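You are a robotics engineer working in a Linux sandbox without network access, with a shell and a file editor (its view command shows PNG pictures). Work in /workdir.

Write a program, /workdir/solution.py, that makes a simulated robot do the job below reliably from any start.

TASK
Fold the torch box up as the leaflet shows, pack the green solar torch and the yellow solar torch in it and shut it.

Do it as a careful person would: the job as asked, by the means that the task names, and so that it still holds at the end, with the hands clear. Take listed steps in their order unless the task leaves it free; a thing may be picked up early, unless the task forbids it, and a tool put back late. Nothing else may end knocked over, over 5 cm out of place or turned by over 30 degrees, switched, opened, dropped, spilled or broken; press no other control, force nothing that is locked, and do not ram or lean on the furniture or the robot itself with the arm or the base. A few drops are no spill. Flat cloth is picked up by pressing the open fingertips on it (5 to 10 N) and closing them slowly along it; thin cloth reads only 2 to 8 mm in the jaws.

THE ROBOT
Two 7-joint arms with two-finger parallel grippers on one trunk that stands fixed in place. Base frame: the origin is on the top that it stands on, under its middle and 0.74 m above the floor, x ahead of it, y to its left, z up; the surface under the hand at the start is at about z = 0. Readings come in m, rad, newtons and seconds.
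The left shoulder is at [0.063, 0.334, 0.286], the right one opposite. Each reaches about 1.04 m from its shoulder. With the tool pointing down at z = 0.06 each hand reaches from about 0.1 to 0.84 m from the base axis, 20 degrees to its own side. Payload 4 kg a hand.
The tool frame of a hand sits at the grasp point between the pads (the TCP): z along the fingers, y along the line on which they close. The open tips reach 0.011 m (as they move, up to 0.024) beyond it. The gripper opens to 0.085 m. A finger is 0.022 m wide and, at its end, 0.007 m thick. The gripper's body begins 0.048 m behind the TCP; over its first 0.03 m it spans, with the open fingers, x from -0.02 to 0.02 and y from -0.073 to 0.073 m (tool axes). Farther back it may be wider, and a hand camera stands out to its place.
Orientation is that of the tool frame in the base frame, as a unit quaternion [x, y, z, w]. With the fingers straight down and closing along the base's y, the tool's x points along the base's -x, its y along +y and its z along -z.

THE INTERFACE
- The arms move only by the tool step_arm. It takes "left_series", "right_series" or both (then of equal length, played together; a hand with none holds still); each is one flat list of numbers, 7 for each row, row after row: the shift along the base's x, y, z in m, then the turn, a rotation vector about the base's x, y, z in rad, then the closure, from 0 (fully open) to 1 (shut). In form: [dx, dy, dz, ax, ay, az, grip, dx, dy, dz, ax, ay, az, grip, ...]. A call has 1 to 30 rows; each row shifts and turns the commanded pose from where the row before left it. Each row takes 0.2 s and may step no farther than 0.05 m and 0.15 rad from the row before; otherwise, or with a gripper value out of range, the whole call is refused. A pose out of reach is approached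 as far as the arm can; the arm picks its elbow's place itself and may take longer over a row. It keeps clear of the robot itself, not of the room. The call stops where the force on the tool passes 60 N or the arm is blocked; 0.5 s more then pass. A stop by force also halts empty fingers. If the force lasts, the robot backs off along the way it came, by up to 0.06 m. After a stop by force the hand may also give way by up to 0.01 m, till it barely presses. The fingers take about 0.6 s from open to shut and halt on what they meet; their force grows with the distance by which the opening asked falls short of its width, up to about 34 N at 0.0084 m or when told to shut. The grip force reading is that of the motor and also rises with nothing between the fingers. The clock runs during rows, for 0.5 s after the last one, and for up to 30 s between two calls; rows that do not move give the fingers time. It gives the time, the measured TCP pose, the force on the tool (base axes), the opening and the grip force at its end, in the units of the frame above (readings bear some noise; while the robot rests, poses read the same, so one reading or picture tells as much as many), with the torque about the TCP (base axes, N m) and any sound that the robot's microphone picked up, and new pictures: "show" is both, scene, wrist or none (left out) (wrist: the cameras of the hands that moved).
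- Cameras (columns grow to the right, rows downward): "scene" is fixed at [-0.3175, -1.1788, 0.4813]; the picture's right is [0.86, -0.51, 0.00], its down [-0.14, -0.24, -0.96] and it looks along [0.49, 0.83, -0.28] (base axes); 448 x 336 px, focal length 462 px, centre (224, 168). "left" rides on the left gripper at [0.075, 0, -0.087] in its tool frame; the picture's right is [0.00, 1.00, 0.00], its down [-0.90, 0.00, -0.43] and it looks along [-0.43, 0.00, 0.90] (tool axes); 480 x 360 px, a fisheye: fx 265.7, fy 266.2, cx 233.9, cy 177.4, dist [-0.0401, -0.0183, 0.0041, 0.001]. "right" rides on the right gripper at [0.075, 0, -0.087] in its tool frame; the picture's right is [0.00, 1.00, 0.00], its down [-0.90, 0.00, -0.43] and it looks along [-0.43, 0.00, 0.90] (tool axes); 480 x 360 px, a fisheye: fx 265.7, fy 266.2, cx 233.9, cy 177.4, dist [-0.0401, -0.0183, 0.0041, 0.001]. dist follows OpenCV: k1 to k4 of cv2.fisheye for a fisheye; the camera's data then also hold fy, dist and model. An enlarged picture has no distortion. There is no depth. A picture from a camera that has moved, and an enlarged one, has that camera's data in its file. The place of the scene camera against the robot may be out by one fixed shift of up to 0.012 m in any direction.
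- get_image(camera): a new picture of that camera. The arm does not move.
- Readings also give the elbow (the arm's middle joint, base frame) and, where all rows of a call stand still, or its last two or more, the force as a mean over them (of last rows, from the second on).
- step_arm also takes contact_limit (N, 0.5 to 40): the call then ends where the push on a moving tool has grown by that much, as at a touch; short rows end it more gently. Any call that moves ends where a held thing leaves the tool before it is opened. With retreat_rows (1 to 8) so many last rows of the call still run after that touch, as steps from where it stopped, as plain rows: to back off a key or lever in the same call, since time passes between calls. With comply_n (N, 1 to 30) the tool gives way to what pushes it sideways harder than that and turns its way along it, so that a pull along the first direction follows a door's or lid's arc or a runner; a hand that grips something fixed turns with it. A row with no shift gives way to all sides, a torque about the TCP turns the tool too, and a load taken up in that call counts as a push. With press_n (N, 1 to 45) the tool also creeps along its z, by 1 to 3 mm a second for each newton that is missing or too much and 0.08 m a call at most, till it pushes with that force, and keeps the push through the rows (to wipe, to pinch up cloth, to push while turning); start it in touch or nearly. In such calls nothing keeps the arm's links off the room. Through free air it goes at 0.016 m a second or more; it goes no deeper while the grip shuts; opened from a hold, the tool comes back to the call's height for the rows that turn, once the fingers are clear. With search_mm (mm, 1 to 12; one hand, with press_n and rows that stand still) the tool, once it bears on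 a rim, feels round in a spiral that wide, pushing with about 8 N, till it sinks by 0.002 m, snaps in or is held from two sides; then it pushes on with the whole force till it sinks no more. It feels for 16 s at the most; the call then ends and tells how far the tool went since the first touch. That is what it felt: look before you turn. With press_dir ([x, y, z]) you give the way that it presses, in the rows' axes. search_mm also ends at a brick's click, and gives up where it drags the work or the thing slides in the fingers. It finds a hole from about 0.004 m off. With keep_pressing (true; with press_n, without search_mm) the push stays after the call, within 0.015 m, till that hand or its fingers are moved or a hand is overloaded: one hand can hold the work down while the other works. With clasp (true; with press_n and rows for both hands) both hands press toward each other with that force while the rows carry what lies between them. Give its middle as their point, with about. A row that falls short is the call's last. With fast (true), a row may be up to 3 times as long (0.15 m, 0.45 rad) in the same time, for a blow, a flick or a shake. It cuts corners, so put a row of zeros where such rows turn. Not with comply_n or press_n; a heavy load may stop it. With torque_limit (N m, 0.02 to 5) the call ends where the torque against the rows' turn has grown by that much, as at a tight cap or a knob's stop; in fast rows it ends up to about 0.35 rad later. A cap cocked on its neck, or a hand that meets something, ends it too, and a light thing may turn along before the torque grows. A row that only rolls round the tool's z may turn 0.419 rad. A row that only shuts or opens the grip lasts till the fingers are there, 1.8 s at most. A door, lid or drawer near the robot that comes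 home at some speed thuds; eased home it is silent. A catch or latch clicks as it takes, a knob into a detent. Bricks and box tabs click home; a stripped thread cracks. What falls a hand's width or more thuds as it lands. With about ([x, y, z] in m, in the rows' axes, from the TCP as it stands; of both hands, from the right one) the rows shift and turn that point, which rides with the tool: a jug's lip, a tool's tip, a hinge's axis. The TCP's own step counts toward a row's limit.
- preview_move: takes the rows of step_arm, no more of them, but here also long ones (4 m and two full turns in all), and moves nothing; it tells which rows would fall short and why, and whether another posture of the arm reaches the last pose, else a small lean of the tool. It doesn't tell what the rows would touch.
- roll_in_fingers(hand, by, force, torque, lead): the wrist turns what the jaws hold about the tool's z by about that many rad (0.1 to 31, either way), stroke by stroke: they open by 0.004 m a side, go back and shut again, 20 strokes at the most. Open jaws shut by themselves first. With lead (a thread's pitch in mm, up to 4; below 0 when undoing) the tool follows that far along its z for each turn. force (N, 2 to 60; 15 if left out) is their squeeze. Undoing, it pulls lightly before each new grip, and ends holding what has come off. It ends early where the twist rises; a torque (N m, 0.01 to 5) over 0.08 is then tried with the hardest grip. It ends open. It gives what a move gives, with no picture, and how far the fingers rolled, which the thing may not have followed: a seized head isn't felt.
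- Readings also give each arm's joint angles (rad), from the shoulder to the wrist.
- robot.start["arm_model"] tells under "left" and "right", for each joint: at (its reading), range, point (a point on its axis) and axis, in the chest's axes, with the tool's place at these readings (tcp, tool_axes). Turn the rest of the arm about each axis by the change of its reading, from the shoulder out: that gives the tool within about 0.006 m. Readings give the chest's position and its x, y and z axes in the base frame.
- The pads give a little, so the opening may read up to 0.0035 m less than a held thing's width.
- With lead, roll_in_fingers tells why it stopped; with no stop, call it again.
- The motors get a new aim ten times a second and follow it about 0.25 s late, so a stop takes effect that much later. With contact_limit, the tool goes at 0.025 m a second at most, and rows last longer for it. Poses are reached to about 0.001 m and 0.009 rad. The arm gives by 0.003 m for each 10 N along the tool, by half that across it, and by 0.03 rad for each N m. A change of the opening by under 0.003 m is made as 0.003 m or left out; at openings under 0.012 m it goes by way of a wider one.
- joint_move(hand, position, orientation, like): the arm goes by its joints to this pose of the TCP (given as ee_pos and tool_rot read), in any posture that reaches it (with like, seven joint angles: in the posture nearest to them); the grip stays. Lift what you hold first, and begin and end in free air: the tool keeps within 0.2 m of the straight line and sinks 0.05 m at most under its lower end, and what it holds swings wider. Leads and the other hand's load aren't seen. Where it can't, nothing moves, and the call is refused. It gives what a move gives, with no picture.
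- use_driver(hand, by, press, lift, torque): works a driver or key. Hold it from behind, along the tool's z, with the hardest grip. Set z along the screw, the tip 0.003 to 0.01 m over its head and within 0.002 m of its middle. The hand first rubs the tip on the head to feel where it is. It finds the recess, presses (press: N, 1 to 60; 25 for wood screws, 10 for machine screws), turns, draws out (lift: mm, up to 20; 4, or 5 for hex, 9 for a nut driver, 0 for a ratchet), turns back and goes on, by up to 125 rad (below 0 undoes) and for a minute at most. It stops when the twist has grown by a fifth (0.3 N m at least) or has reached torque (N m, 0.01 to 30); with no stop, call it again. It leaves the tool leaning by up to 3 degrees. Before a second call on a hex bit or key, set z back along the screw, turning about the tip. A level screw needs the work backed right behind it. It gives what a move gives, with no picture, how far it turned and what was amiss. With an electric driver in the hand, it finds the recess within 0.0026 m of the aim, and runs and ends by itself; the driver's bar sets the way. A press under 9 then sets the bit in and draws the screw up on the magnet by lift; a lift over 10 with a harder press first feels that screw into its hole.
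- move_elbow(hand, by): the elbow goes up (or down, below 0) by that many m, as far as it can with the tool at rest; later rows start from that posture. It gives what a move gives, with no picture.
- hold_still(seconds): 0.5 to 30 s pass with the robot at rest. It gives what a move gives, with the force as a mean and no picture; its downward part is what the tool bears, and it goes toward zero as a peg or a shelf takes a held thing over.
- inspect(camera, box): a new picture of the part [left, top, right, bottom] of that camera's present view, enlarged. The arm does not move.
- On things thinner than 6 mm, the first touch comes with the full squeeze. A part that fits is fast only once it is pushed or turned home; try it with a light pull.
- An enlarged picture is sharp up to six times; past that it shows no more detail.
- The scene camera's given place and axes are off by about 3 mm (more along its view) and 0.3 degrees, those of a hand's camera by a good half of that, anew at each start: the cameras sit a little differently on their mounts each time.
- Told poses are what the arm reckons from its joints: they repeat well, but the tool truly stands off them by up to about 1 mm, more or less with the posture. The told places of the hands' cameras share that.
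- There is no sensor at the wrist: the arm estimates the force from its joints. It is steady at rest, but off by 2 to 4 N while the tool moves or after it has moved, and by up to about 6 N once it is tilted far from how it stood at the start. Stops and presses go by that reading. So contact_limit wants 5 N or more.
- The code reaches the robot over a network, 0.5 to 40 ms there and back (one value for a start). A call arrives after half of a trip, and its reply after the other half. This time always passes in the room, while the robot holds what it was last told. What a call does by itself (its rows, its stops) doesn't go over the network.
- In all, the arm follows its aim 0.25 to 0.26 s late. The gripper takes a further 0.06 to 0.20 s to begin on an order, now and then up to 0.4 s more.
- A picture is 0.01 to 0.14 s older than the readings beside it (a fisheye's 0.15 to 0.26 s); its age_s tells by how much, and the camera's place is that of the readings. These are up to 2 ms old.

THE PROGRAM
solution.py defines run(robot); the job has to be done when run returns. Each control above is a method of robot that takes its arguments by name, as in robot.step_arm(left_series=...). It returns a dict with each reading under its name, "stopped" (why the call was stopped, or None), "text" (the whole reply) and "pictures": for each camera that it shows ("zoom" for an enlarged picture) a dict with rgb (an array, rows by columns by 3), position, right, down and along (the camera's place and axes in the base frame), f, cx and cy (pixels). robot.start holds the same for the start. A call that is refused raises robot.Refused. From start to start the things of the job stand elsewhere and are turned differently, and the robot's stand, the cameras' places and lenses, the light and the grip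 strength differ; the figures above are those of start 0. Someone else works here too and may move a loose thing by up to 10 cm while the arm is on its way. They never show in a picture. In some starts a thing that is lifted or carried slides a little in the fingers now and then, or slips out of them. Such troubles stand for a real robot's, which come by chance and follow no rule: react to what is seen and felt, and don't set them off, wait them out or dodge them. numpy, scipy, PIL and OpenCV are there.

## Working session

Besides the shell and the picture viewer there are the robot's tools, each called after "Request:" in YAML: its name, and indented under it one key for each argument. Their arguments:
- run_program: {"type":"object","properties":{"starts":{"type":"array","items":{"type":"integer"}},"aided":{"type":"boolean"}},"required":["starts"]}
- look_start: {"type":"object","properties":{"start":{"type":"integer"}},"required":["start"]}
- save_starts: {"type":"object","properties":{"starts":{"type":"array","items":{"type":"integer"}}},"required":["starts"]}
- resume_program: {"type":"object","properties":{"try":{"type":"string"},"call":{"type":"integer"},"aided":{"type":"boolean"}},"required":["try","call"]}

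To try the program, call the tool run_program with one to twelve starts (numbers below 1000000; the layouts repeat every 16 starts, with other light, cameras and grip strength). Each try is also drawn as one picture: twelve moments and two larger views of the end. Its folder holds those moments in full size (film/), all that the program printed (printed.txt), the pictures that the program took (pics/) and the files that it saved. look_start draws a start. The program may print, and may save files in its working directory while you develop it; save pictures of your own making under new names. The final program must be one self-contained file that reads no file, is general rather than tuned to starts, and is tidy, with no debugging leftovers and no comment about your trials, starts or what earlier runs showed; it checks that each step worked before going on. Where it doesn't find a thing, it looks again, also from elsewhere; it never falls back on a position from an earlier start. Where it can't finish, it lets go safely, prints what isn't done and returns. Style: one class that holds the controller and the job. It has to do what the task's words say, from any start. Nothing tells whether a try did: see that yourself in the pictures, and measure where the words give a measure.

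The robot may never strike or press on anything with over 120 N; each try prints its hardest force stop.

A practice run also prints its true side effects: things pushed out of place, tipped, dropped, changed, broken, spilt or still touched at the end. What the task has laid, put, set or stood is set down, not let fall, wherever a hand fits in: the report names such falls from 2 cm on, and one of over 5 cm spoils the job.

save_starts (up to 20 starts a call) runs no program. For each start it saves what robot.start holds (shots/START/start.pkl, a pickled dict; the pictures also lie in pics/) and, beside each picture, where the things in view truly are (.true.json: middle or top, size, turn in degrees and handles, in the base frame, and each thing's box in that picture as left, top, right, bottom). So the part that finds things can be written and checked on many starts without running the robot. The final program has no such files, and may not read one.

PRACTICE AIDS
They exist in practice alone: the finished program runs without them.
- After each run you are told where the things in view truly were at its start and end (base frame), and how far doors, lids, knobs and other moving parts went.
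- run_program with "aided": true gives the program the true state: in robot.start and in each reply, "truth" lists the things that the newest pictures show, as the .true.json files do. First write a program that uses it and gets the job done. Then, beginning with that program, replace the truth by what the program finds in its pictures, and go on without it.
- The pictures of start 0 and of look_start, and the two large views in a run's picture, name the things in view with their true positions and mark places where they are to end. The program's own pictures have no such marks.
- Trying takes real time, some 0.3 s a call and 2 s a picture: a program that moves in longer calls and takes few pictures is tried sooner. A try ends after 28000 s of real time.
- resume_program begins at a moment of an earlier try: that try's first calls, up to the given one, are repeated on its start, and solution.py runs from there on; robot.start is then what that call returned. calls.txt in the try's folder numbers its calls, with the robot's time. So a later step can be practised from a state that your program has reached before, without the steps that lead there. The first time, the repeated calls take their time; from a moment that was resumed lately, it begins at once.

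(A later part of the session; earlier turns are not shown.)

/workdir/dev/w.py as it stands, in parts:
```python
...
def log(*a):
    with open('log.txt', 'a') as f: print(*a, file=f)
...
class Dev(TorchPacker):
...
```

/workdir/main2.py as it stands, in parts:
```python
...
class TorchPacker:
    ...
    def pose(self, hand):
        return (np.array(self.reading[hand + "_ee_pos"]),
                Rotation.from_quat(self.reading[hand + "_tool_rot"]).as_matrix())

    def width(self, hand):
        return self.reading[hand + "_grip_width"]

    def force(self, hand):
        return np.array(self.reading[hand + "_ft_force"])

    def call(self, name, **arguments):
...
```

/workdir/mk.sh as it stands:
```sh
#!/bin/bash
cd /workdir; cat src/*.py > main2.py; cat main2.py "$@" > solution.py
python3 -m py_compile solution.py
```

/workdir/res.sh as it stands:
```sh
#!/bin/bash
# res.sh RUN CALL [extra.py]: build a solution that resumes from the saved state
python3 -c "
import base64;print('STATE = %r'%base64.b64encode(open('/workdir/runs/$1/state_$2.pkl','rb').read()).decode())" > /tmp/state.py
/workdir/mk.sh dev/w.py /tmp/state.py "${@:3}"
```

View /workdir/runs/116_start244/film.png

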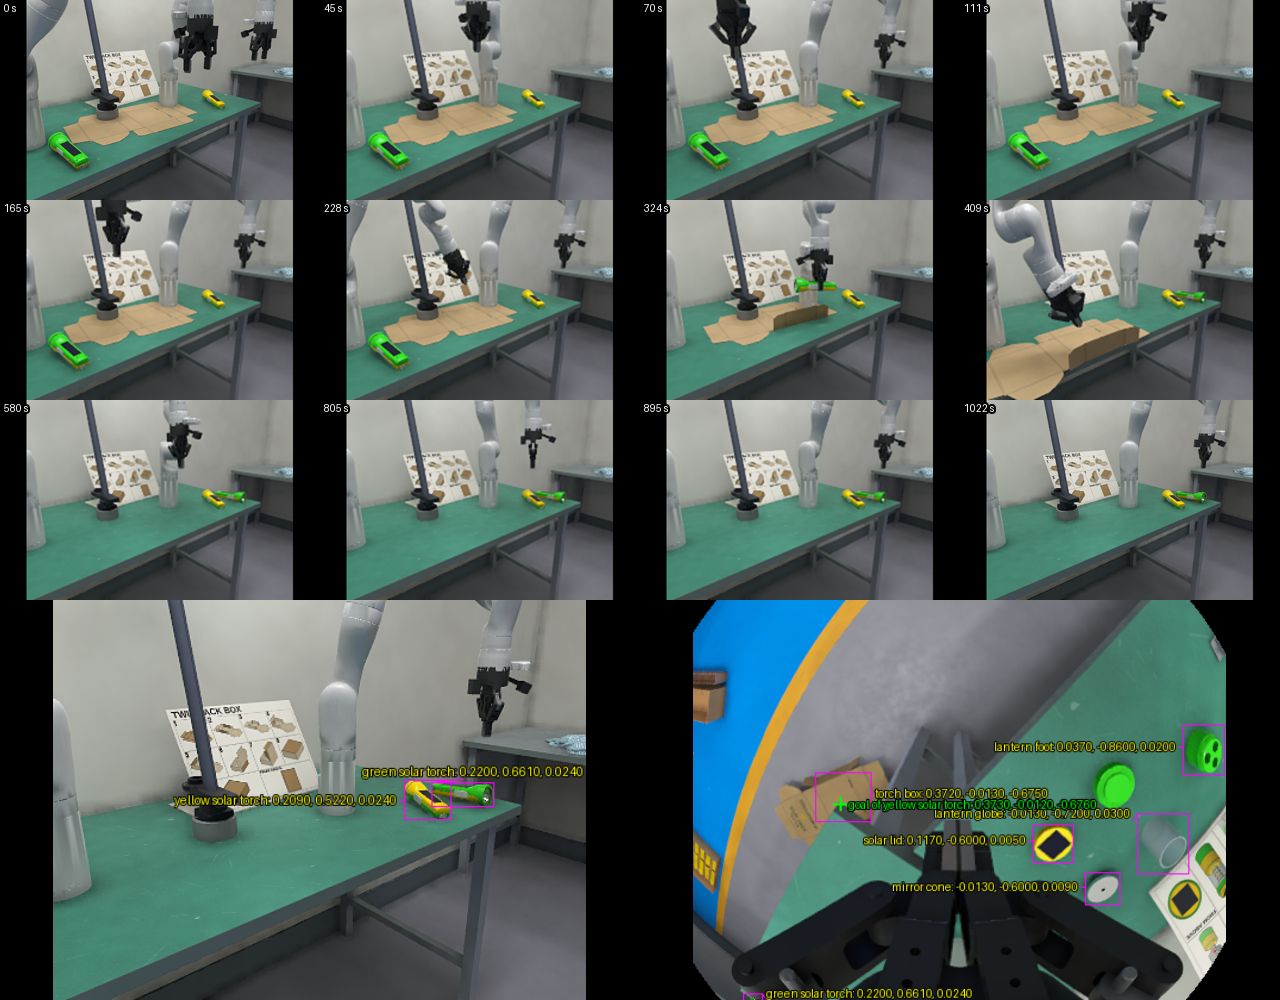

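```bash
cd /workdir && tail -c +28900 src/e_steps.py; sed -n 238,266p runs/116_start244/calls.txt | cut -c1-260; ls runs/116_start244/pics | tr '\n' ' '; cat dev/w.py dev/d.py
```

```text
       with contextlib.suppress(Trouble):
                if isinstance(self.holding[hand], tuple) and self.width(hand) > 0.025:
                    position, axes, load = self.holding[hand]
                    self.travel(hand, position + LIFT * UP, axes, load=load)
                    self.set_down(hand, position)
            with contextlib.suppress(Trouble):
                if self.holding[hand] or self.width(hand) > 0.002:
                    self.holding[hand] = None
                    self.release(hand, max(1 - (self.width(hand) + 0.016) / OPENING, 0))
                if self.pose(hand)[0][2] < 0.15:
                    self.shift(hand, 0.04 * UP, step=0.01)
        for torch in self.torches:
            torch["held"] = False
        for hand in HANDS:
            try:
                self.go_home(hand)
            except Trouble:
                self.unwind(hand)

    def insist(self, what, finished, step):
        """Do a step till it is seen to be finished; after trouble, let go and look at everything anew."""
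        self.wary, troubled = True, False
        for self.attempt in range(ATTEMPTS):
            try:
                if troubled:
                    self.let_go()
                    if self.torches or self.packed:
                        self.see_box()
                    if self.torches:
                        self.see_torches()
                    troubled = False
                if not finished():
                    step()
                if finished():
                    return
                troubled = self.attempt > 1
            except Trouble as trouble:
                print(f"While trying to {what}: {trouble}.")
                troubled = True
        raise Trouble(f"the robot could not {what}")

    def steps(self):
        """The job in its order: what a step is for, how to tell that it is finished, and the step."""
        def stands(panel, least):
            return lambda: self.angle(panel) >= least

        yield "find the blank and the torches", lambda: self.torches, self.survey
        sides = self.far, -self.far
        for side in sides:
            yield f"raise the {SIDES[side]} side", stands(f"{SIDES[side]} side", 87), functools.partial(self.raise_side, side)
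        for end, side in itertools.product((1, -1), sides):
            ear = f"{SIDES[side]} {ENDS[end]} ear"
            yield f"fold the {ear} in", stands(ear, 80), functools.partial(self.fold_ear, side, end)
        yield "roll the front wall into its slots", lambda: self.angle("inner wall") == 90 and self.clicks, self.roll_front_wall
        yield "raise the back wall", lambda: self.slope() + self.angle("floor") > 24, self.raise_back_wall
        yield "crease the flap", stands("flap", 48), self.fold_flap
        for side in sides:
            yield f"crease the {SIDES[side]} wing", stands(f"{SIDES[side]} wing", 86), functools.partial(self.fold_wing, side)
        yield "pack the first torch", lambda: len(self.packed) > 0, self.pack
        yield "pack the second torch", lambda: len(self.packed) > 1, self.pack
        yield "shut the lid", lambda: self.slope() > 172, self.shut_lid

    def work(self):
        try:
            for hand in sorted(HANDS, key=lambda h: -self.pose(h)[0][1] * self.shoulder[h][1]):
                self.unwind(hand)
            for step in self.steps():
                self.insist(*step)
            print("The box is folded, packed and shut.")
        except Trouble as trouble:
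            print(f"Not done: {trouble}, and the steps after that are left.")
        with contextlib.suppress(Trouble):
            self.let_go()


def run(robot):
    TorchPacker(robot).work()
238 479.8 s move_elbow
239 480.7 s step_arm
240 480.7 s get_image
241 484.2 s step_arm
242 485.8 s move_elbow
243 487.3 s step_arm
244 488.7 s move_elbow
245 490.8 s step_arm
246 492.0 s move_elbow
247 493.5 s move_elbow
248 496.8 s step_arm
249 499.7 s step_arm
250 500.9 s move_elbow
251 501.6 s step_arm
252 502.9 s move_elbow
253 503.9 s step_arm
254 503.9 s get_image
255 507.3 s step_arm
256 509.6 s step_arm
257 516.1 s step_arm
258 518.7 s step_arm
259 526.2 s hold_still
260 529.7 s step_arm
261 531.0 s step_arm
262 532.0 s step_arm
263 534.5 s step_arm
264 535.4 s step_arm
265 535.5 s get_image
266 542.3 s step_arm
000_left.json 000_left.png 000_right.json 000_right.png 000_scene.json 000_scene.png 012_left.json 012_left.png 016_left.json 016_left.png 022_left.json 022_left.png 026_left.json 026_left.png 030_left.json 030_left.png 039_right.json 039_right.png 043_right.json 043_right.png 049_right.json 049_right.png 053_right.json 053_right.png 057_right.json 057_right.png 066_left.json 066_left.png 070_left.json 070_left.png 076_left.json 076_left.png 080_left.json 080_left.png 083_left.json 083_left.png 088_left.json 088_left.png 093_left.json 093_left.png 097_left.json 097_left.png 103_right.json 103_right.png 107_right.json 107_right.png 112_right.json 112_right.png 116_right.json 116_right.png 119_right.json 119_right.png 126_right.json 126_right.png 131_right.json 131_right.png 135_right.json 135_right.png 148_right.json 148_right.png 181_left.json 181_left.png 187_left.json 187_left.png 199_left.json 199_left.png 210_left.json 210_left.png 225_right.json 225_right.png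 236_right.json 236_right.png 241_right.json 241_right.png 278_left.json 278_left.png 293_right.json 293_right.png 305_right.json 305_right.png 311_right.json 311_right.png 322_left.json 322_left.png 336_right.json 336_right.png 341_right.json 341_right.png 354_left.json 354_left.png 369_right.json 369_right.png 374_right.json 374_right.png 386_left.json 386_left.png 399_right.json 399_right.png 405_right.json 405_right.png 416_left.json 416_left.png 432_right.json 432_right.png 437_right.json 437_right.png 449_left.json 449_left.png 462_right.json 462_right.png 467_right.json 467_right.png 479_left.json 479_left.png 493_right.json 493_right.png 498_right.json 498_right.png 510_left.json 510_left.png 523_right.json 523_right.png 528_right.json 528_right.png 540_left.json 540_left.png 
# ---------------------------------------------------------------- dev wrapper
import pickle, time, base64, traceback
np.set_printoptions(precision=3, suppress=True, linewidth=200)
STATE = None
def log(*a):
    with open('log.txt', 'a') as f: print(*a, file=f)
def short(n): return ''.join(w[0] for w in n.split()) if ' ' in n else n
class Dev(TorchPacker):
    n = 0; maxf = 0
    def call(self, name, **a):
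        try: r = super().call(name, **a)
        finally: self.n += 1
        if r.get('truth'):
            self.fresh = {t['name'].replace('torch box ', '').replace('lid ', ''): t for t in r['truth']}
        if name == 'step_arm':
            f = max(np.linalg.norm(self.force(h)) for h in HANDS); self.maxf = max(self.maxf, f)
            if r['stopped']: log('   [%d] stop:' % self.n, r['stopped'][:110])
        for l in r['text'].split('\n'):
            if l.startswith('heard'): log('   [%d]' % self.n, l)
            if 'out of reach' in l and name == 'step_arm': log('   [%d]' % self.n, l[:300], [(h, self.pose(h)[0], self.reading[h + '_joint angles']) for h in HANDS])
        return r
    def compare(self):
        T = getattr(self, 'fresh', {}); out = []
        if 'torch box' in T:
            b = T['torch box']; out.append('err(%.1f,%.1f,%.1f) tilt %s' % (1000 * (self.box['x'] - b['centre'][0]), 1000 * (self.box['y'] - b['centre'][1]), wrap(self.box['yaw'] - b['yaw']), b.get('tilt')))
        last = getattr(self, 'last', {}); self.last = dict(last)
        for p in panels():
            pair = (round(self.angle(p)), round(T[p]['now']) if p in T and 'now' in T[p] else None); o = last.get(p, (0, 0))
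            if abs(pair[0] - o[0]) > 1 or (pair[1] is not None and abs(pair[1] - (o[1] or 0)) > 1): out.append('%s=%s/%s' % (short(p), *pair)); self.last[p] = pair
        return '(%.3f,%.3f,%.1f) ' % (self.box['x'], self.box['y'], self.box['yaw']) + ' '.join(out)
    def see_box(self, *a):
        v = super().see_box(*a); log('  #%d see%d' % (self.n, len(v)), self.compare(), "ag %.3f st %.3f F%.0f" % (agreement(v, "card", card_faces(self.box))[0], strays(v, card_faces(self.box)) / agreement(v, "card", card_faces(self.box))[1], self.maxf)); self.maxf = 0; return v
    def survey(self):
        super().survey(); log('#%d survey' % self.n, self.compare(), 'table', np.array(list(self.table.values())), 'torches', [np.array(list(t.values())) for t in self.torches], 'leaflet', self.leaflet.data[[0, 43]][:, :2].ravel() if self.leaflet.n else None)
    def see_torches(self):
        super().see_torches(); log('  #%d torches' % self.n, [np.array([t['x'], t['y'], t['yaw']]) for t in self.torches], self.packed)
    def pin(self, plan, *a):
        super().pin(plan, *a); h = other(plan.hand); self.pinnote = 'pin %.0fN lean %.0f' % (self.force(h)[2], np.degrees(np.arccos(-plan.pin[1][2, 2])))
        if self.force(h)[2] < 11: log('   [%d]' % self.n, self.pinnote)
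    def prepare(self, *a, **k):
        p = super().prepare(*a, **k); self.note = '%s%.0f' % (p.hand[0], p.room * 1000); return p
    def take_hold(self, hand, what, *g):
        super().take_hold(hand, what, *g)
        if isinstance(what, tuple):
            T = getattr(self, 'fresh', {}); t = min((t for k, t in T.items() if 'solar torch' in k), key=lambda t: np.linalg.norm(t['centre'] - what[0]), default=None)
            log('  #%d grasp %s w=%.1f' % (self.n, hand, 1000 * self.width(hand)), what[0], t and 'local err %s' % ((what[0] - t['centre']) @ turn(UP, t['yaw'] + 90) * 1000 - [-14, 0, 5]).round(1))
    def insist(self, what, finished, step):
        if getattr(self, 'skip_to', None) and what != self.skip_to: return
        self.skip_to = None
        if finished(): return
        state = {k: v for k, v in self.__dict__.items() if k not in ('robot', 'reading', 'fresh')}; state['skip_to'] = what
        pickle.dump(state, open('state_%d.pkl' % self.n, 'wb')); n0 = self.n; self.note = ''
        try: super().insist(what, finished, step)
        finally: log('%d-%d %s: %s tries %d t=%.0f' % (n0, self.n, what, self.note, self.attempt + 1, self.reading['time']))
        if what == globals().get('STOP'): raise Trouble('stop')
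_print = print
def print(*a, **k):
    if 'file' not in k: log('!!', *a)
    _print(*a, **k)
def run(robot):
    if STATE:
        j = Dev.__new__(Dev); j.__dict__.update(pickle.loads(base64.b64decode(STATE))); j.robot, j.reading = robot, robot.start
        j.unwind = j.survey = lambda *a: None
        if globals().get('FROM'): j.skip_to = FROM
        insist = j.insist
        def first(*a):
            j.__dict__.pop('unwind', 0); j.__dict__.pop('survey', 0); j.__dict__.pop('insist', 0); insist(*a)
        j.insist = first
    else: j = Dev(robot)
    try: j.work()
    except Exception: log(traceback.format_exc()); raise
def _pry(self, hand, approach, lift, release, bite):
    move = self.move; inward = unit(lift[0][0] - approach[-1][0]); notes = []
    def m(h, keys, **k):
        r = move(h, keys, **k)
        if k.get('step') in (0.003, 0.008):
            d = (self.aim[h][0] - self.pose(h)[0]) * 1000; notes.append('%.1f' % (d @ inward) + ('/%.1f' % d[2] if not notes else ''))
        return r
    self.move = m
    try: return TorchPacker.pry_up(self, hand, approach, lift, release, bite)
    finally: del self.move; log('   [%d] pry' % self.n, ' '.join(notes))
Dev.pry_up = _pry
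def _push(self, keys, hand, poses):
    log('  #%d push' % self.n, hand, poses[0], '->', poses[-1]); TorchPacker.push(self, keys, hand, poses); log('  !! pushed', pose_of(self.box))
Dev.push = _push
def _straighten(self, hand, *a):
    q = self.reading[hand + '_joint angles']; TorchPacker.straighten(self, hand, *a)
    if abs(q[2]) > 1.2 and self.n > 10: log('   [%d] untwist' % self.n, hand, q[:3], '->', self.reading[hand + '_joint angles'][:3], a[0])
Dev.straighten = _straighten
def _raise_elbow(self, hand):
    q = self.reading[hand + '_joint angles']; TorchPacker.raise_elbow(self, hand); r = self.reading[hand + '_joint angles']
    if abs(r[2]) > 1.2: log('   [%d] twisted' % self.n, hand, q[:3], '->', r[:3], self.aim[hand][0])
Dev.raise_elbow = _raise_elbow

# ---------------------------------------------------------------- faked disturbances
def _rng(self):
    if not hasattr(self, 'seed'): self.seed = int(abs(self.box['x']) * 1e7) % 9973
    return np.random.default_rng(self.seed + self.n)
def _offset(self, thing, most=0.1, least=0.015):
    r = _rng(self); d = r.uniform(least, most) * heading(r.uniform(0, 360)); a = r.uniform(-15, 15)
    return {'x': thing['x'] + d[0], 'y': thing['y'] + d[1], 'yaw': thing['yaw'] + a}, (d[:2].round(3), round(a))
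_prepare = Dev.prepare
def prepare(self, *a, **k):
    if self.attempt == 0 and _rng(self).random() < P_BOX:
        for _ in range(5):
            self.seed += 1
            change, note = _offset(self, self.box)
            with self.supposing(change):
                ok = (self.box_rooms(pose_of(self.box)[None], self.swept()) > 0).all()
            if ok: self.box.update(change); log('  !! FAKE box belief', *note); break
    return _prepare(self, *a, **k)
Dev.prepare = prepare
_plan_carry = Dev.plan_carry
_pack = Dev.pack
def pack(self):
    self.faults = getattr(self, 'faults', None) or list(_rng(self).permutation(FAULTS)) + [None] * 50
    self.fault = self.faults.pop(0) if self.attempt < 2 else None
    log('  !! FAKE', self.fault)
    if self.fault == 'torch': change, note = _offset(self, self.torches[0]); self.torches[0].update(change); log('    ', *note)
    if self.fault == 'box' and self.packed: change, note = _offset(self, self.box, 0.05); self.box.update(change); log('    ', *note)
    try: _pack(self)
    finally: self.fault = None
Dev.pack = pack
Dev.fault = None
_fit = fit_torch
_lower = Dev.lower
def lower(self, hand, *keys):
    if self.fault and self.fault.startswith('slide') and len(keys) == 2:
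        by = float(self.fault[5:]) / 1000 * heading(self.torches[0]['yaw']); keys = [(k[0] + by, *k[1:]) for k in keys]
    return _lower(self, hand, *keys)
Dev.lower = lower
_move = Dev.move
def move(self, hand, keys, *a, **k):
    r = _move(self, hand, keys, *a, **k)
    if self.fault and self.fault.startswith('slip') and isinstance(self.holding[hand], tuple) and self.torches[0].get('held'):
        over = np.linalg.norm((self.pose(hand)[0] - place(self.box))[:2]) < 0.08
        if over == (self.fault == 'slipover') and self.pose(hand)[0][2] > 0.04:
            self.fault = None; held, self.holding[hand] = self.holding[hand], None
            _move(self, hand, [(None, None, 0.3)], rest=2); _move(self, hand, [(None, None, 1.0)], rest=2); self.holding[hand] = held
            log('     slipped at', self.pose(hand)[0]); raise Trouble('the held thing left the tool (faked)')
    return r
Dev.move = move
P_BOX = 0.35
FAULTS = ['torch', 'box', 'slide14', 'slide-22', 'slip', 'slipover']
_overview = Dev.overview
def overview(self, stations):
    views = _overview(self, stations)
    if self.table is None and SURVEY_FAULT:
        k = 2 + self.n % 4
        views[:k] = [{**v, 'position': v['position'] + [0.02, 0.025, 0]} for v in views[:k]]; log('  !! FAKE survey shift', k)
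    return views
Dev.overview = overview
SURVEY_FAULT = True
```

```bash
cd /workdir && python3 -c "
from PIL import Image
d='runs/116_start244/pics/'
ims=[Image.open(d+n) for n in ('210_left.png','236_right.png','241_right.png','278_left.png')]
W=Image.new('RGB',(960,720))
for i,m in enumerate(ims): W.paste(m,(480*(i%2),360*(i//2)))
W.save('/tmp/m.png')"; ls runs/116_start244/film; grep -n "truth\|true" runs/116_start244/printed.txt | head; head -c 3000 runs/116_start244/printed.txt
```

```text
00_0s.png
01_45s.png
02_70s.png
03_111s.png
04_165s.png
05_228s.png
06_324s.png
07_409s.png
08_580s.png
09_805s.png
10_895s.png
11_1022s.png
While trying to find the blank and the torches: the blank is not in sight.
While trying to fold the left back ear in: the box does not look as it should.
While trying to fold the left back ear in: the box does not look as it should.
While trying to fold the left back ear in: the box does not look as it should.
While trying to fold the left back ear in: the box does not look as it should.
While trying to fold the left back ear in: the box does not look as it should.
While trying to fold the left back ear in: the box does not look as it should.
While trying to fold the left back ear in: the box does not look as it should.
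While trying to fold the left back ear in: the box does not look as it should.
Not done: the robot could not fold the left back ear in, and the steps after that are left.
```

View /tmp/m.png

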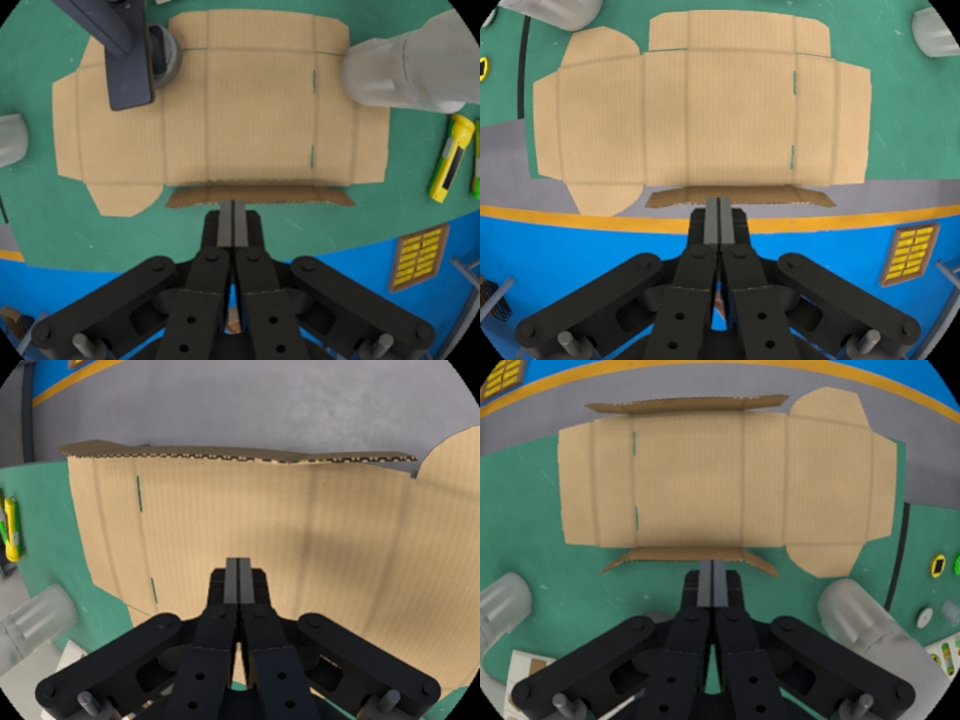

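```bash
cd /workdir && python3 -c "
from PIL import Image
d='runs/116_start244/pics/'
ims=[Image.open(d+n) for n in ('293_right.png','305_right.png','311_right.png','322_left.png')]
W=Image.new('RGB',(960,720))
for i,m in enumerate(ims): W.paste(m,(480*(i%2),360*(i//2)))
W.save('/tmp/m.png')"; grep -n "fold the left back ear\|fold the right back ear" -B3 runs/*/log.txt | grep see1 | grep -E "\(0.2[4-9]" | awk -F'log.txt' '{print $1 $2}' | cut -c1-170 | tail -40
```

```text
runs/091_start199/-19-  #240 see1 (0.273,-0.030,178.9) rs=89/None rfe=-32/None rbe=87/None ag 0.983 st 0.000 F12
runs/102_start208/-15-  #270 see1 (0.241,0.059,-0.3) ls=92/None lfe=-29/None lbe=-29/None ag 0.976 st 0.000 F22
runs/102_start208/-17-  #297 see1 (0.252,0.055,3.3) rbe=87/None ag 0.975 st 0.000 F4
runs/102_start208/-19-  #321 see1 (0.256,0.029,-0.4)  ag 0.979 st 0.000 F4
runs/102_start208/-20-  #338 see1 (0.252,0.023,-4.3) ls=90/None lbe=87/None ag 0.979 st 0.000 F3
runs/102_start209/-10-  #185 see1 (0.271,-0.060,180.1) rs=92/None rfe=-30/None rbe=-31/None ag 0.987 st 0.000 F24
runs/102_start209/-12-  #211 see1 (0.277,-0.055,176.1) ls=89/None lfe=-28/None lbe=87/None ag 0.988 st 0.000 F3
runs/102_start209/-14-  #237 see1 (0.268,-0.044,-177.7) rs=90/None rbe=87/None lbe=85/None ag 0.986 st 0.000 F3
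runs/102_start211/-12-  #198 see1 (0.257,0.059,0.4) ls=93/None lfe=-30/None lbe=-30/None ag 0.985 st 0.000 F17
runs/102_start211/-14-  #224 see1 (0.264,0.053,4.8) rs=90/None rbe=87/None ag 0.982 st 0.000 F3
runs/102_start211/-16-  #241 see1 (0.255,0.030,0.1) rbe=85/None ag 0.982 st 0.000 F3
runs/102_start211/-17-  #265 see1 (0.248,0.021,-6.2) ls=90/None lbe=87/None ag 0.985 st 0.000 F3
runs/102_start215/-14-  #152 see1 (0.254,-0.059,-179.8) rs=93/None rfe=-30/None rbe=-30/None ag 0.969 st 0.000 F21
runs/102_start215/-16-  #181 see1 (0.255,-0.058,179.5) ls=90/None lfe=-27/None lbe=87/None ag 0.986 st 0.000 F16
runs/102_start215/-18-  #206 see1 (0.270,-0.032,-179.4) ls=88/None lbe=89/None ag 0.974 st 0.000 F3
runs/102_start215/-20-  #243 see1 (0.268,-0.032,-179.1) rs=90/None rbe=87/None ls=90/None ag 0.968 st 0.000 F12
runs/102_start218/-14-  #222 see1 (0.270,-0.059,-180.1)  ag 0.989 st 0.000 F3
runs/102_start218/-15-  #249 see1 (0.276,-0.050,174.1) ls=89/None lbe=87/None ag 0.985 st 0.000 F3
runs/102_start218/-17-  #277 see1 (0.266,-0.036,-178.4) rs=89/None rbe=87/None lbe=83/None ag 0.989 st 0.000 F4
runs/106_start225/-10-  #176 see1 (0.271,-0.060,180.1) rs=92/None rfe=-31/None rbe=-31/None ag 0.985 st 0.000 F29
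runs/106_start225/-12-  #200 see1 (0.275,-0.053,175.5) ls=90/None lbe=87/None ag 0.986 st 0.000 F2
runs/106_start225/-14-  #228 see1 (0.270,-0.044,-180.2) rs=89/None rbe=87/None lbe=85/None ag 0.985 st 0.000 F3
runs/106_start227/-12-  #200 see1 (0.255,0.060,-0.3) ls=92/None lfe=-30/None lbe=-29/None ag 0.986 st 0.000 F21
runs/106_start227/-14-  #225 see1 (0.260,0.052,5.2) rs=89/None rbe=87/None ag 0.985 st 0.000 F3
runs/106_start227/-16-  #241 see1 (0.257,0.029,-0.2) rbe=84/None ag 0.985 st 0.000 F4
runs/106_start227/-17-  #268 see1 (0.250,0.023,-4.1) ls=89/None lfe=-28/None lbe=87/None ag 0.986 st 0.000 F3
runs/106_start235/-9-  #135 see1 (0.271,-0.062,-180.4)  ag 0.977 st 0.000 F3
runs/106_start235/-10-  #159 see1 (0.277,-0.054,175.5) ls=90/None lfe=-32/None lbe=87/None ag 0.976 st 0.000 F3
runs/106_start235/-12-  #186 see1 (0.274,-0.046,-179.7) rs=90/None rbe=87/None lbe=85/None ag 0.981 st 0.000 F3
runs/116_start240/-15-  #264 see1 (0.255,0.090,0.0) ls=93/None lfe=-30/None lbe=-33/None ag 0.980 st 0.000 F24
runs/116_start240/-19-  #291 see1 (0.254,0.090,0.0) ls=95/None ag 0.985 st 0.000 F4
runs/116_start240/-21-  #322 see1 (0.258,0.086,3.5) rs=88/None rfe=-23/None rbe=87/None ls=93/None ag 0.984 st 0.000 F5
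runs/116_start240/-23-  #349 see1 (0.256,0.032,0.2)  ag 0.968 st 0.000 F3
runs/116_start240/-24-  #365 see1 (0.250,0.024,-4.8) ls=90/None lbe=87/None ag 0.978 st 0.000 F2
runs/116_start244/-12-  #240 see1 (0.270,-0.059,-179.9) rs=92/None rfe=-30/None rbe=-30/None lbe=-27/None ag 0.981 st 0.004 F26
runs/116_start249/-16-  #250 see1 (0.266,-0.110,179.7) rs=92/None rfe=-30/None rbe=-29/None ag 0.980 st 0.000 F22
runs/116_start249/-20-  #282 see1 (0.266,-0.109,179.8)  ag 0.976 st 0.000 F2
runs/116_start249/-22-  #312 see1 (0.266,-0.101,175.6) ls=90/None lbe=87/None ag 0.983 st 0.000 F2
runs/116_start249/-28-  #375 see1 (0.285,-0.061,-179.8)  ag 0.981 st 0.000 F4
runs/116_start249/-29-  #401 see1 (0.277,-0.050,-173.7) rs=90/None rbe=87/None ag 0.982 st 0.000 F2
```

View /tmp/m.png

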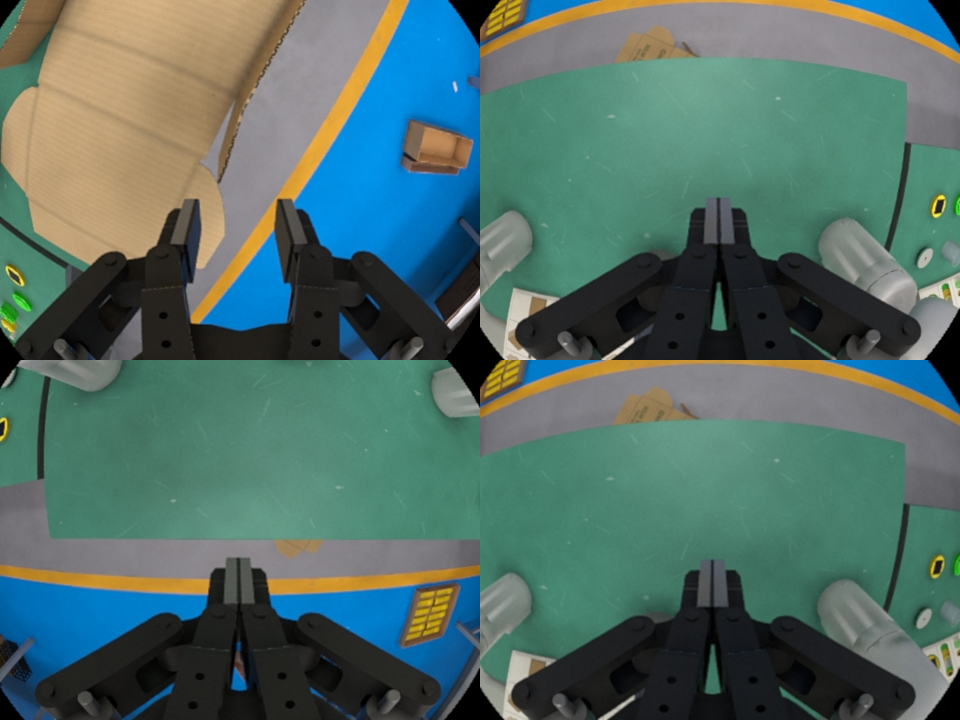

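```bash
cd /workdir && cat dev/x.py; cat > /tmp/e.py <<'EOF'
STOP = "fold the left back ear in"
_mv = Dev.move
def mv(self, hand, keys, *a, **k):
    if self.holding[hand] == 'card' and len(keys) > 5:
        for i in range(0, len(keys), 3):
            _mv(self, hand, keys[i:i+3], *a, **k)
            r = self.call('get_image', camera='scene'); T = self.fresh
            log('   ', i, self.pose(hand)[0], self.force(hand), self.width(hand), {k: (T[k].get('centre'), T[k].get('yaw'), T[k].get('tilt')) if k == 'torch box' else T[k].get('now') for k in T if k in ('torch box', 'left side', 'left back ear')})
        return False
    return _mv(self, hand, keys, *a, **k)
Dev.move = mv
ATTEMPTS = 1
EOF
./res.sh 116_start244 240 /tmp/e.py
```

```text
def resume(robot, n0):
    j = Dev.__new__(Dev); j.__dict__.update(pickle.loads(base64.b64decode(STATE))); j.robot, j.reading = robot, robot.start
    j.n = n0; j.aim = {h: j.pose(h) for h in HANDS}; j.grip = {h: 1.0 if j.width(h) < 0.003 else 1 - j.width(h) / OPENING for h in HANDS}
    j.attempt = 0
    return j
def st(j, tag, names, hand, cams=('scene',)):
    F, w, g, p = j.force(hand).round(0), 1000 * j.width(hand), j.reading[hand + '_grasp_force'], j.pose(hand)[0]
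    T = {}
    for c in cams: j.call('get_image', camera=c); T.update(getattr(j, 'fresh', {}))
    _print('#%d' % j.n, tag, [T[n].get('now') if n in T else None for n in names], 'loc', ((p - place(j.box)) @ turn(UP, j.box['yaw']) * 1000).round(1), 'F', F, 'w %.1f g %.1f' % (w, g), 'clicks', j.clicks)
    return T
def true_box(j, cam='scene'):
    j.call('get_image', camera=cam); b = j.fresh['torch box']
    j.box.update(x=b['centre'][0], y=b['centre'][1], yaw=b['yaw'])
    for p in panels():
        if p in j.fresh and 'now' in j.fresh[p]: j.box[p] = j.fresh[p]['now']
def trace(j, names, every=2, cams=('scene',), limit=0.02, least=4):
    move = j.move
    def traced(hand, keys, step=0.04, **k):
        if len(keys) < least or step > limit: return move(hand, keys, step=step, **k)
        for i in range(0, len(keys), every):
            r = move(hand, keys[i:i + every], step=step, **k); T = st(j, 'k%d' % (i + every - 1), names, hand, cams)
            b = T.get('torch box')
            if b:
                d = ((np.array(b['centre']) - place(j.box)) @ turn(UP, j.box['yaw']) * 1000).round()
                if np.linalg.norm(d[:2]) > 2.5 or b.get('tilt'): _print('       box', d, round(wrap(b['yaw'] - j.box['yaw'])), b.get('tilt'))
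            if r: return r
        return False
    j.move = traced
```

Request:
resume_program:
  try: "116_start244"
  call: 240
  aided: true

```text
start 244: the program ran to its end; ended at 598 s after 64 calls; force stops 0; side effects: none; picture: runs/117_start244/film.png
truly, at the start (base frame, m): torch box middle [0.114, 0.154, 0.001], turned 173.0 degrees; green solar torch middle [0.236, -0.257, 0.024], turned 97.0 degrees; torch box inside top [0.114, 0.153, 0.002], turned 173.0 degrees; yellow solar torch middle [0.209, 0.522, 0.024], turned 64.0 degrees; torch box left side middle [0.25, 0.137, 0.001], turned to 0.0 degrees (shut 90.0, open 0.0); torch box left back ear middle [0.236, 0.029, 0.001], turned to 0.0 degrees (shut 90.0, open 0.0); torch box left front ear middle [0.263, 0.245, 0.001], turned to -0.0 degrees (shut 90.0, open 0.0); torch box left lid wing middle [0.211, -0.091, 0.001], turned to 0.0 degrees (shut 90.0, open 0.0); torch box inner wall middle [0.137, 0.338, 0.001], turned to -0.0 degrees (shut 90.0, open 0.0); torch box back wall middle [0.1, 0.039, 0.001], turned to -0.0 degrees (shut 90.0, open 0.0)
truly, at the end (base frame, m): torch box middle [0.348, -0.06, -0.68], turned 175.0 degrees; green solar torch middle [0.22, 0.661, 0.024], turned -90.0 degrees; torch box inside top [0.348, -0.059, -0.681], turned 175.0 degrees; yellow solar torch middle [0.209, 0.522, 0.024], turned 64.0 degrees; solar lid middle [0.117, -0.6, 0.005], turned 90.0 degrees; mirror cone middle [-0.013, -0.6, 0.009], turned 90.0 degrees; lantern globe middle [-0.013, -0.72, 0.03], turned 90.0 degrees; lantern foot middle [0.037, -0.86, 0.02], turned 90.0 degrees
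truly, parts that move: torch box left side turns from 90 (shut) to 0 (open) degrees: 0 at the start, 0 to 148.5 on the way, 28.3 at the end; torch box left back ear turns from 90 (shut) to 0 (open) degrees: 0 at the start, -84.3 to 0.1 on the way, -84.3 at the end; torch box left front ear turns from 90 (shut) to 0 (open) degrees: -0 at the start, -25.4 to -0 on the way, -11 at the end; torch box left lid wing turns from 90 (shut) to 0 (open) degrees: 0 at the start, 0 to 0 on the way, 0 at the end; torch box inner wall turns from 90 (shut) to 0 (open) degrees: -0 at the start, -0 to -0 on the way, 0 at the end; torch box back wall turns from 90 (shut) to 0 (open) degrees: -0 at the start, -0 to 8.1 on the way, 0.8 at the end; torch box wall top turns from 90 (shut) to 0 (open) degrees: -0 at the start, -0 to -0 on the way, 0 at the end; torch box front wall turns from 90 (shut) to 0 (open) degrees: -0 at the start, -1.2 to 0.1 on the way, -1 at the end
While trying to fold the left back ear in: the box does not look as it should.
Not done: the robot could not fold the left back ear in, and the steps after that are left.
```

```bash
cd /workdir && cat runs/117_start244/log.txt | cut -c1-260; ls runs/117_start244/pics | tr '\n' ' '; python3 -c "
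from PIL import Image
import glob
f=sorted(glob.glob('runs/117_start244/pics/*scene.png'))[-10:]
W=Image.new('RGB',(448*3,336*3))
for i,n in enumerate(f[:9]): W.paste(Image.open(n),(448*(i%3),336*(i//3)))
W.save('/tmp/m.png')"
```

```text
    0 [ 0.377 -0.181  0.071] [0.1 0.3 0.5] 0.002 {'torch box': ([0.275, -0.054, 0.005], 179.0, 3), 'left back ear': -1.5, 'left side': 90.1}
    3 [ 0.358 -0.177  0.071] [-0.1  1.6  2.4] 0.002 {'torch box': ([0.324, -0.017, 0.006], 152.0, 3), 'left back ear': -1.6, 'left side': 90.1}
    6 [ 0.343 -0.165  0.071] [0.  0.5 2.3] 0.002 {'torch box': ([0.385, -0.007, 0.005], 125.0, 3), 'left back ear': -1.4, 'left side': 90.0}
    9 [ 0.335 -0.146  0.071] [-1.2 -0.8  2.8] 0.002 {'torch box': ([0.443, -0.025, 0.005], 98.0, 3), 'left back ear': -1.3, 'left side': 90.1}
    12 [ 0.337 -0.127  0.071] [-0.8  1.1  2.1] 0.002 {'torch box': ([0.489, -0.069, 0.005], 71.0, 3), 'left back ear': -1.4, 'left side': 90.3}
    15 [ 0.347 -0.111  0.071] [-1.3 -0.1  2. ] 0.002 {'torch box': ([0.509, -0.129, -0.001], 43.0, 4), 'left back ear': -1.9, 'left side': 87.0}
    18 [ 0.358 -0.102  0.071] [-0.6 -0.5  1.5] 0.002 {'torch box': ([0.501, -0.171, -0.033], 26.0, 22), 'left back ear': 0.1, 'left side': 68.9}
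    0 [ 0.347 -0.11   0.071] [0.3 2.2 1.7] 0.002 {'torch box': ([0.445, -0.215, -0.085], 6.0, 59), 'left back ear': -35.7, 'left side': 29.7}
    3 [ 0.336 -0.127  0.07 ] [1.8 1.3 2.3] 0.002 {'torch box': ([0.444, -0.214, -0.087], 6.0, 59), 'left back ear': -64.8, 'left side': 28.7}
    6 [ 0.334 -0.139  0.07 ] [-1.   0.4  1.3] 0.002 {'torch box': ([0.441, -0.213, -0.088], 6.0, 59), 'left back ear': -84.3, 'left side': 28.3}
   [279] heard: thud, thud
!! While trying to fold the left back ear in: the box does not look as it should.
240-299 fold the left back ear in: r30 tries 1 t=582
!! Not done: the robot could not fold the left back ear in, and the steps after that are left.
279_left.json 279_left.png 295_right.json 295_right.png 300_scene.json 300_scene.png 302_scene.json 302_scene.png 304_scene.json 304_scene.png 306_scene.json 306_scene.png 308_scene.json 308_scene.png 310_scene.json 310_scene.png 312_scene.json 312_scene.png 315_scene.json 315_scene.png 317_scene.json 317_scene.png 319_scene.json 319_scene.png 324_right.json 324_right.png 329_right.json 329_right.png 341_left.json 341_left.png 
```

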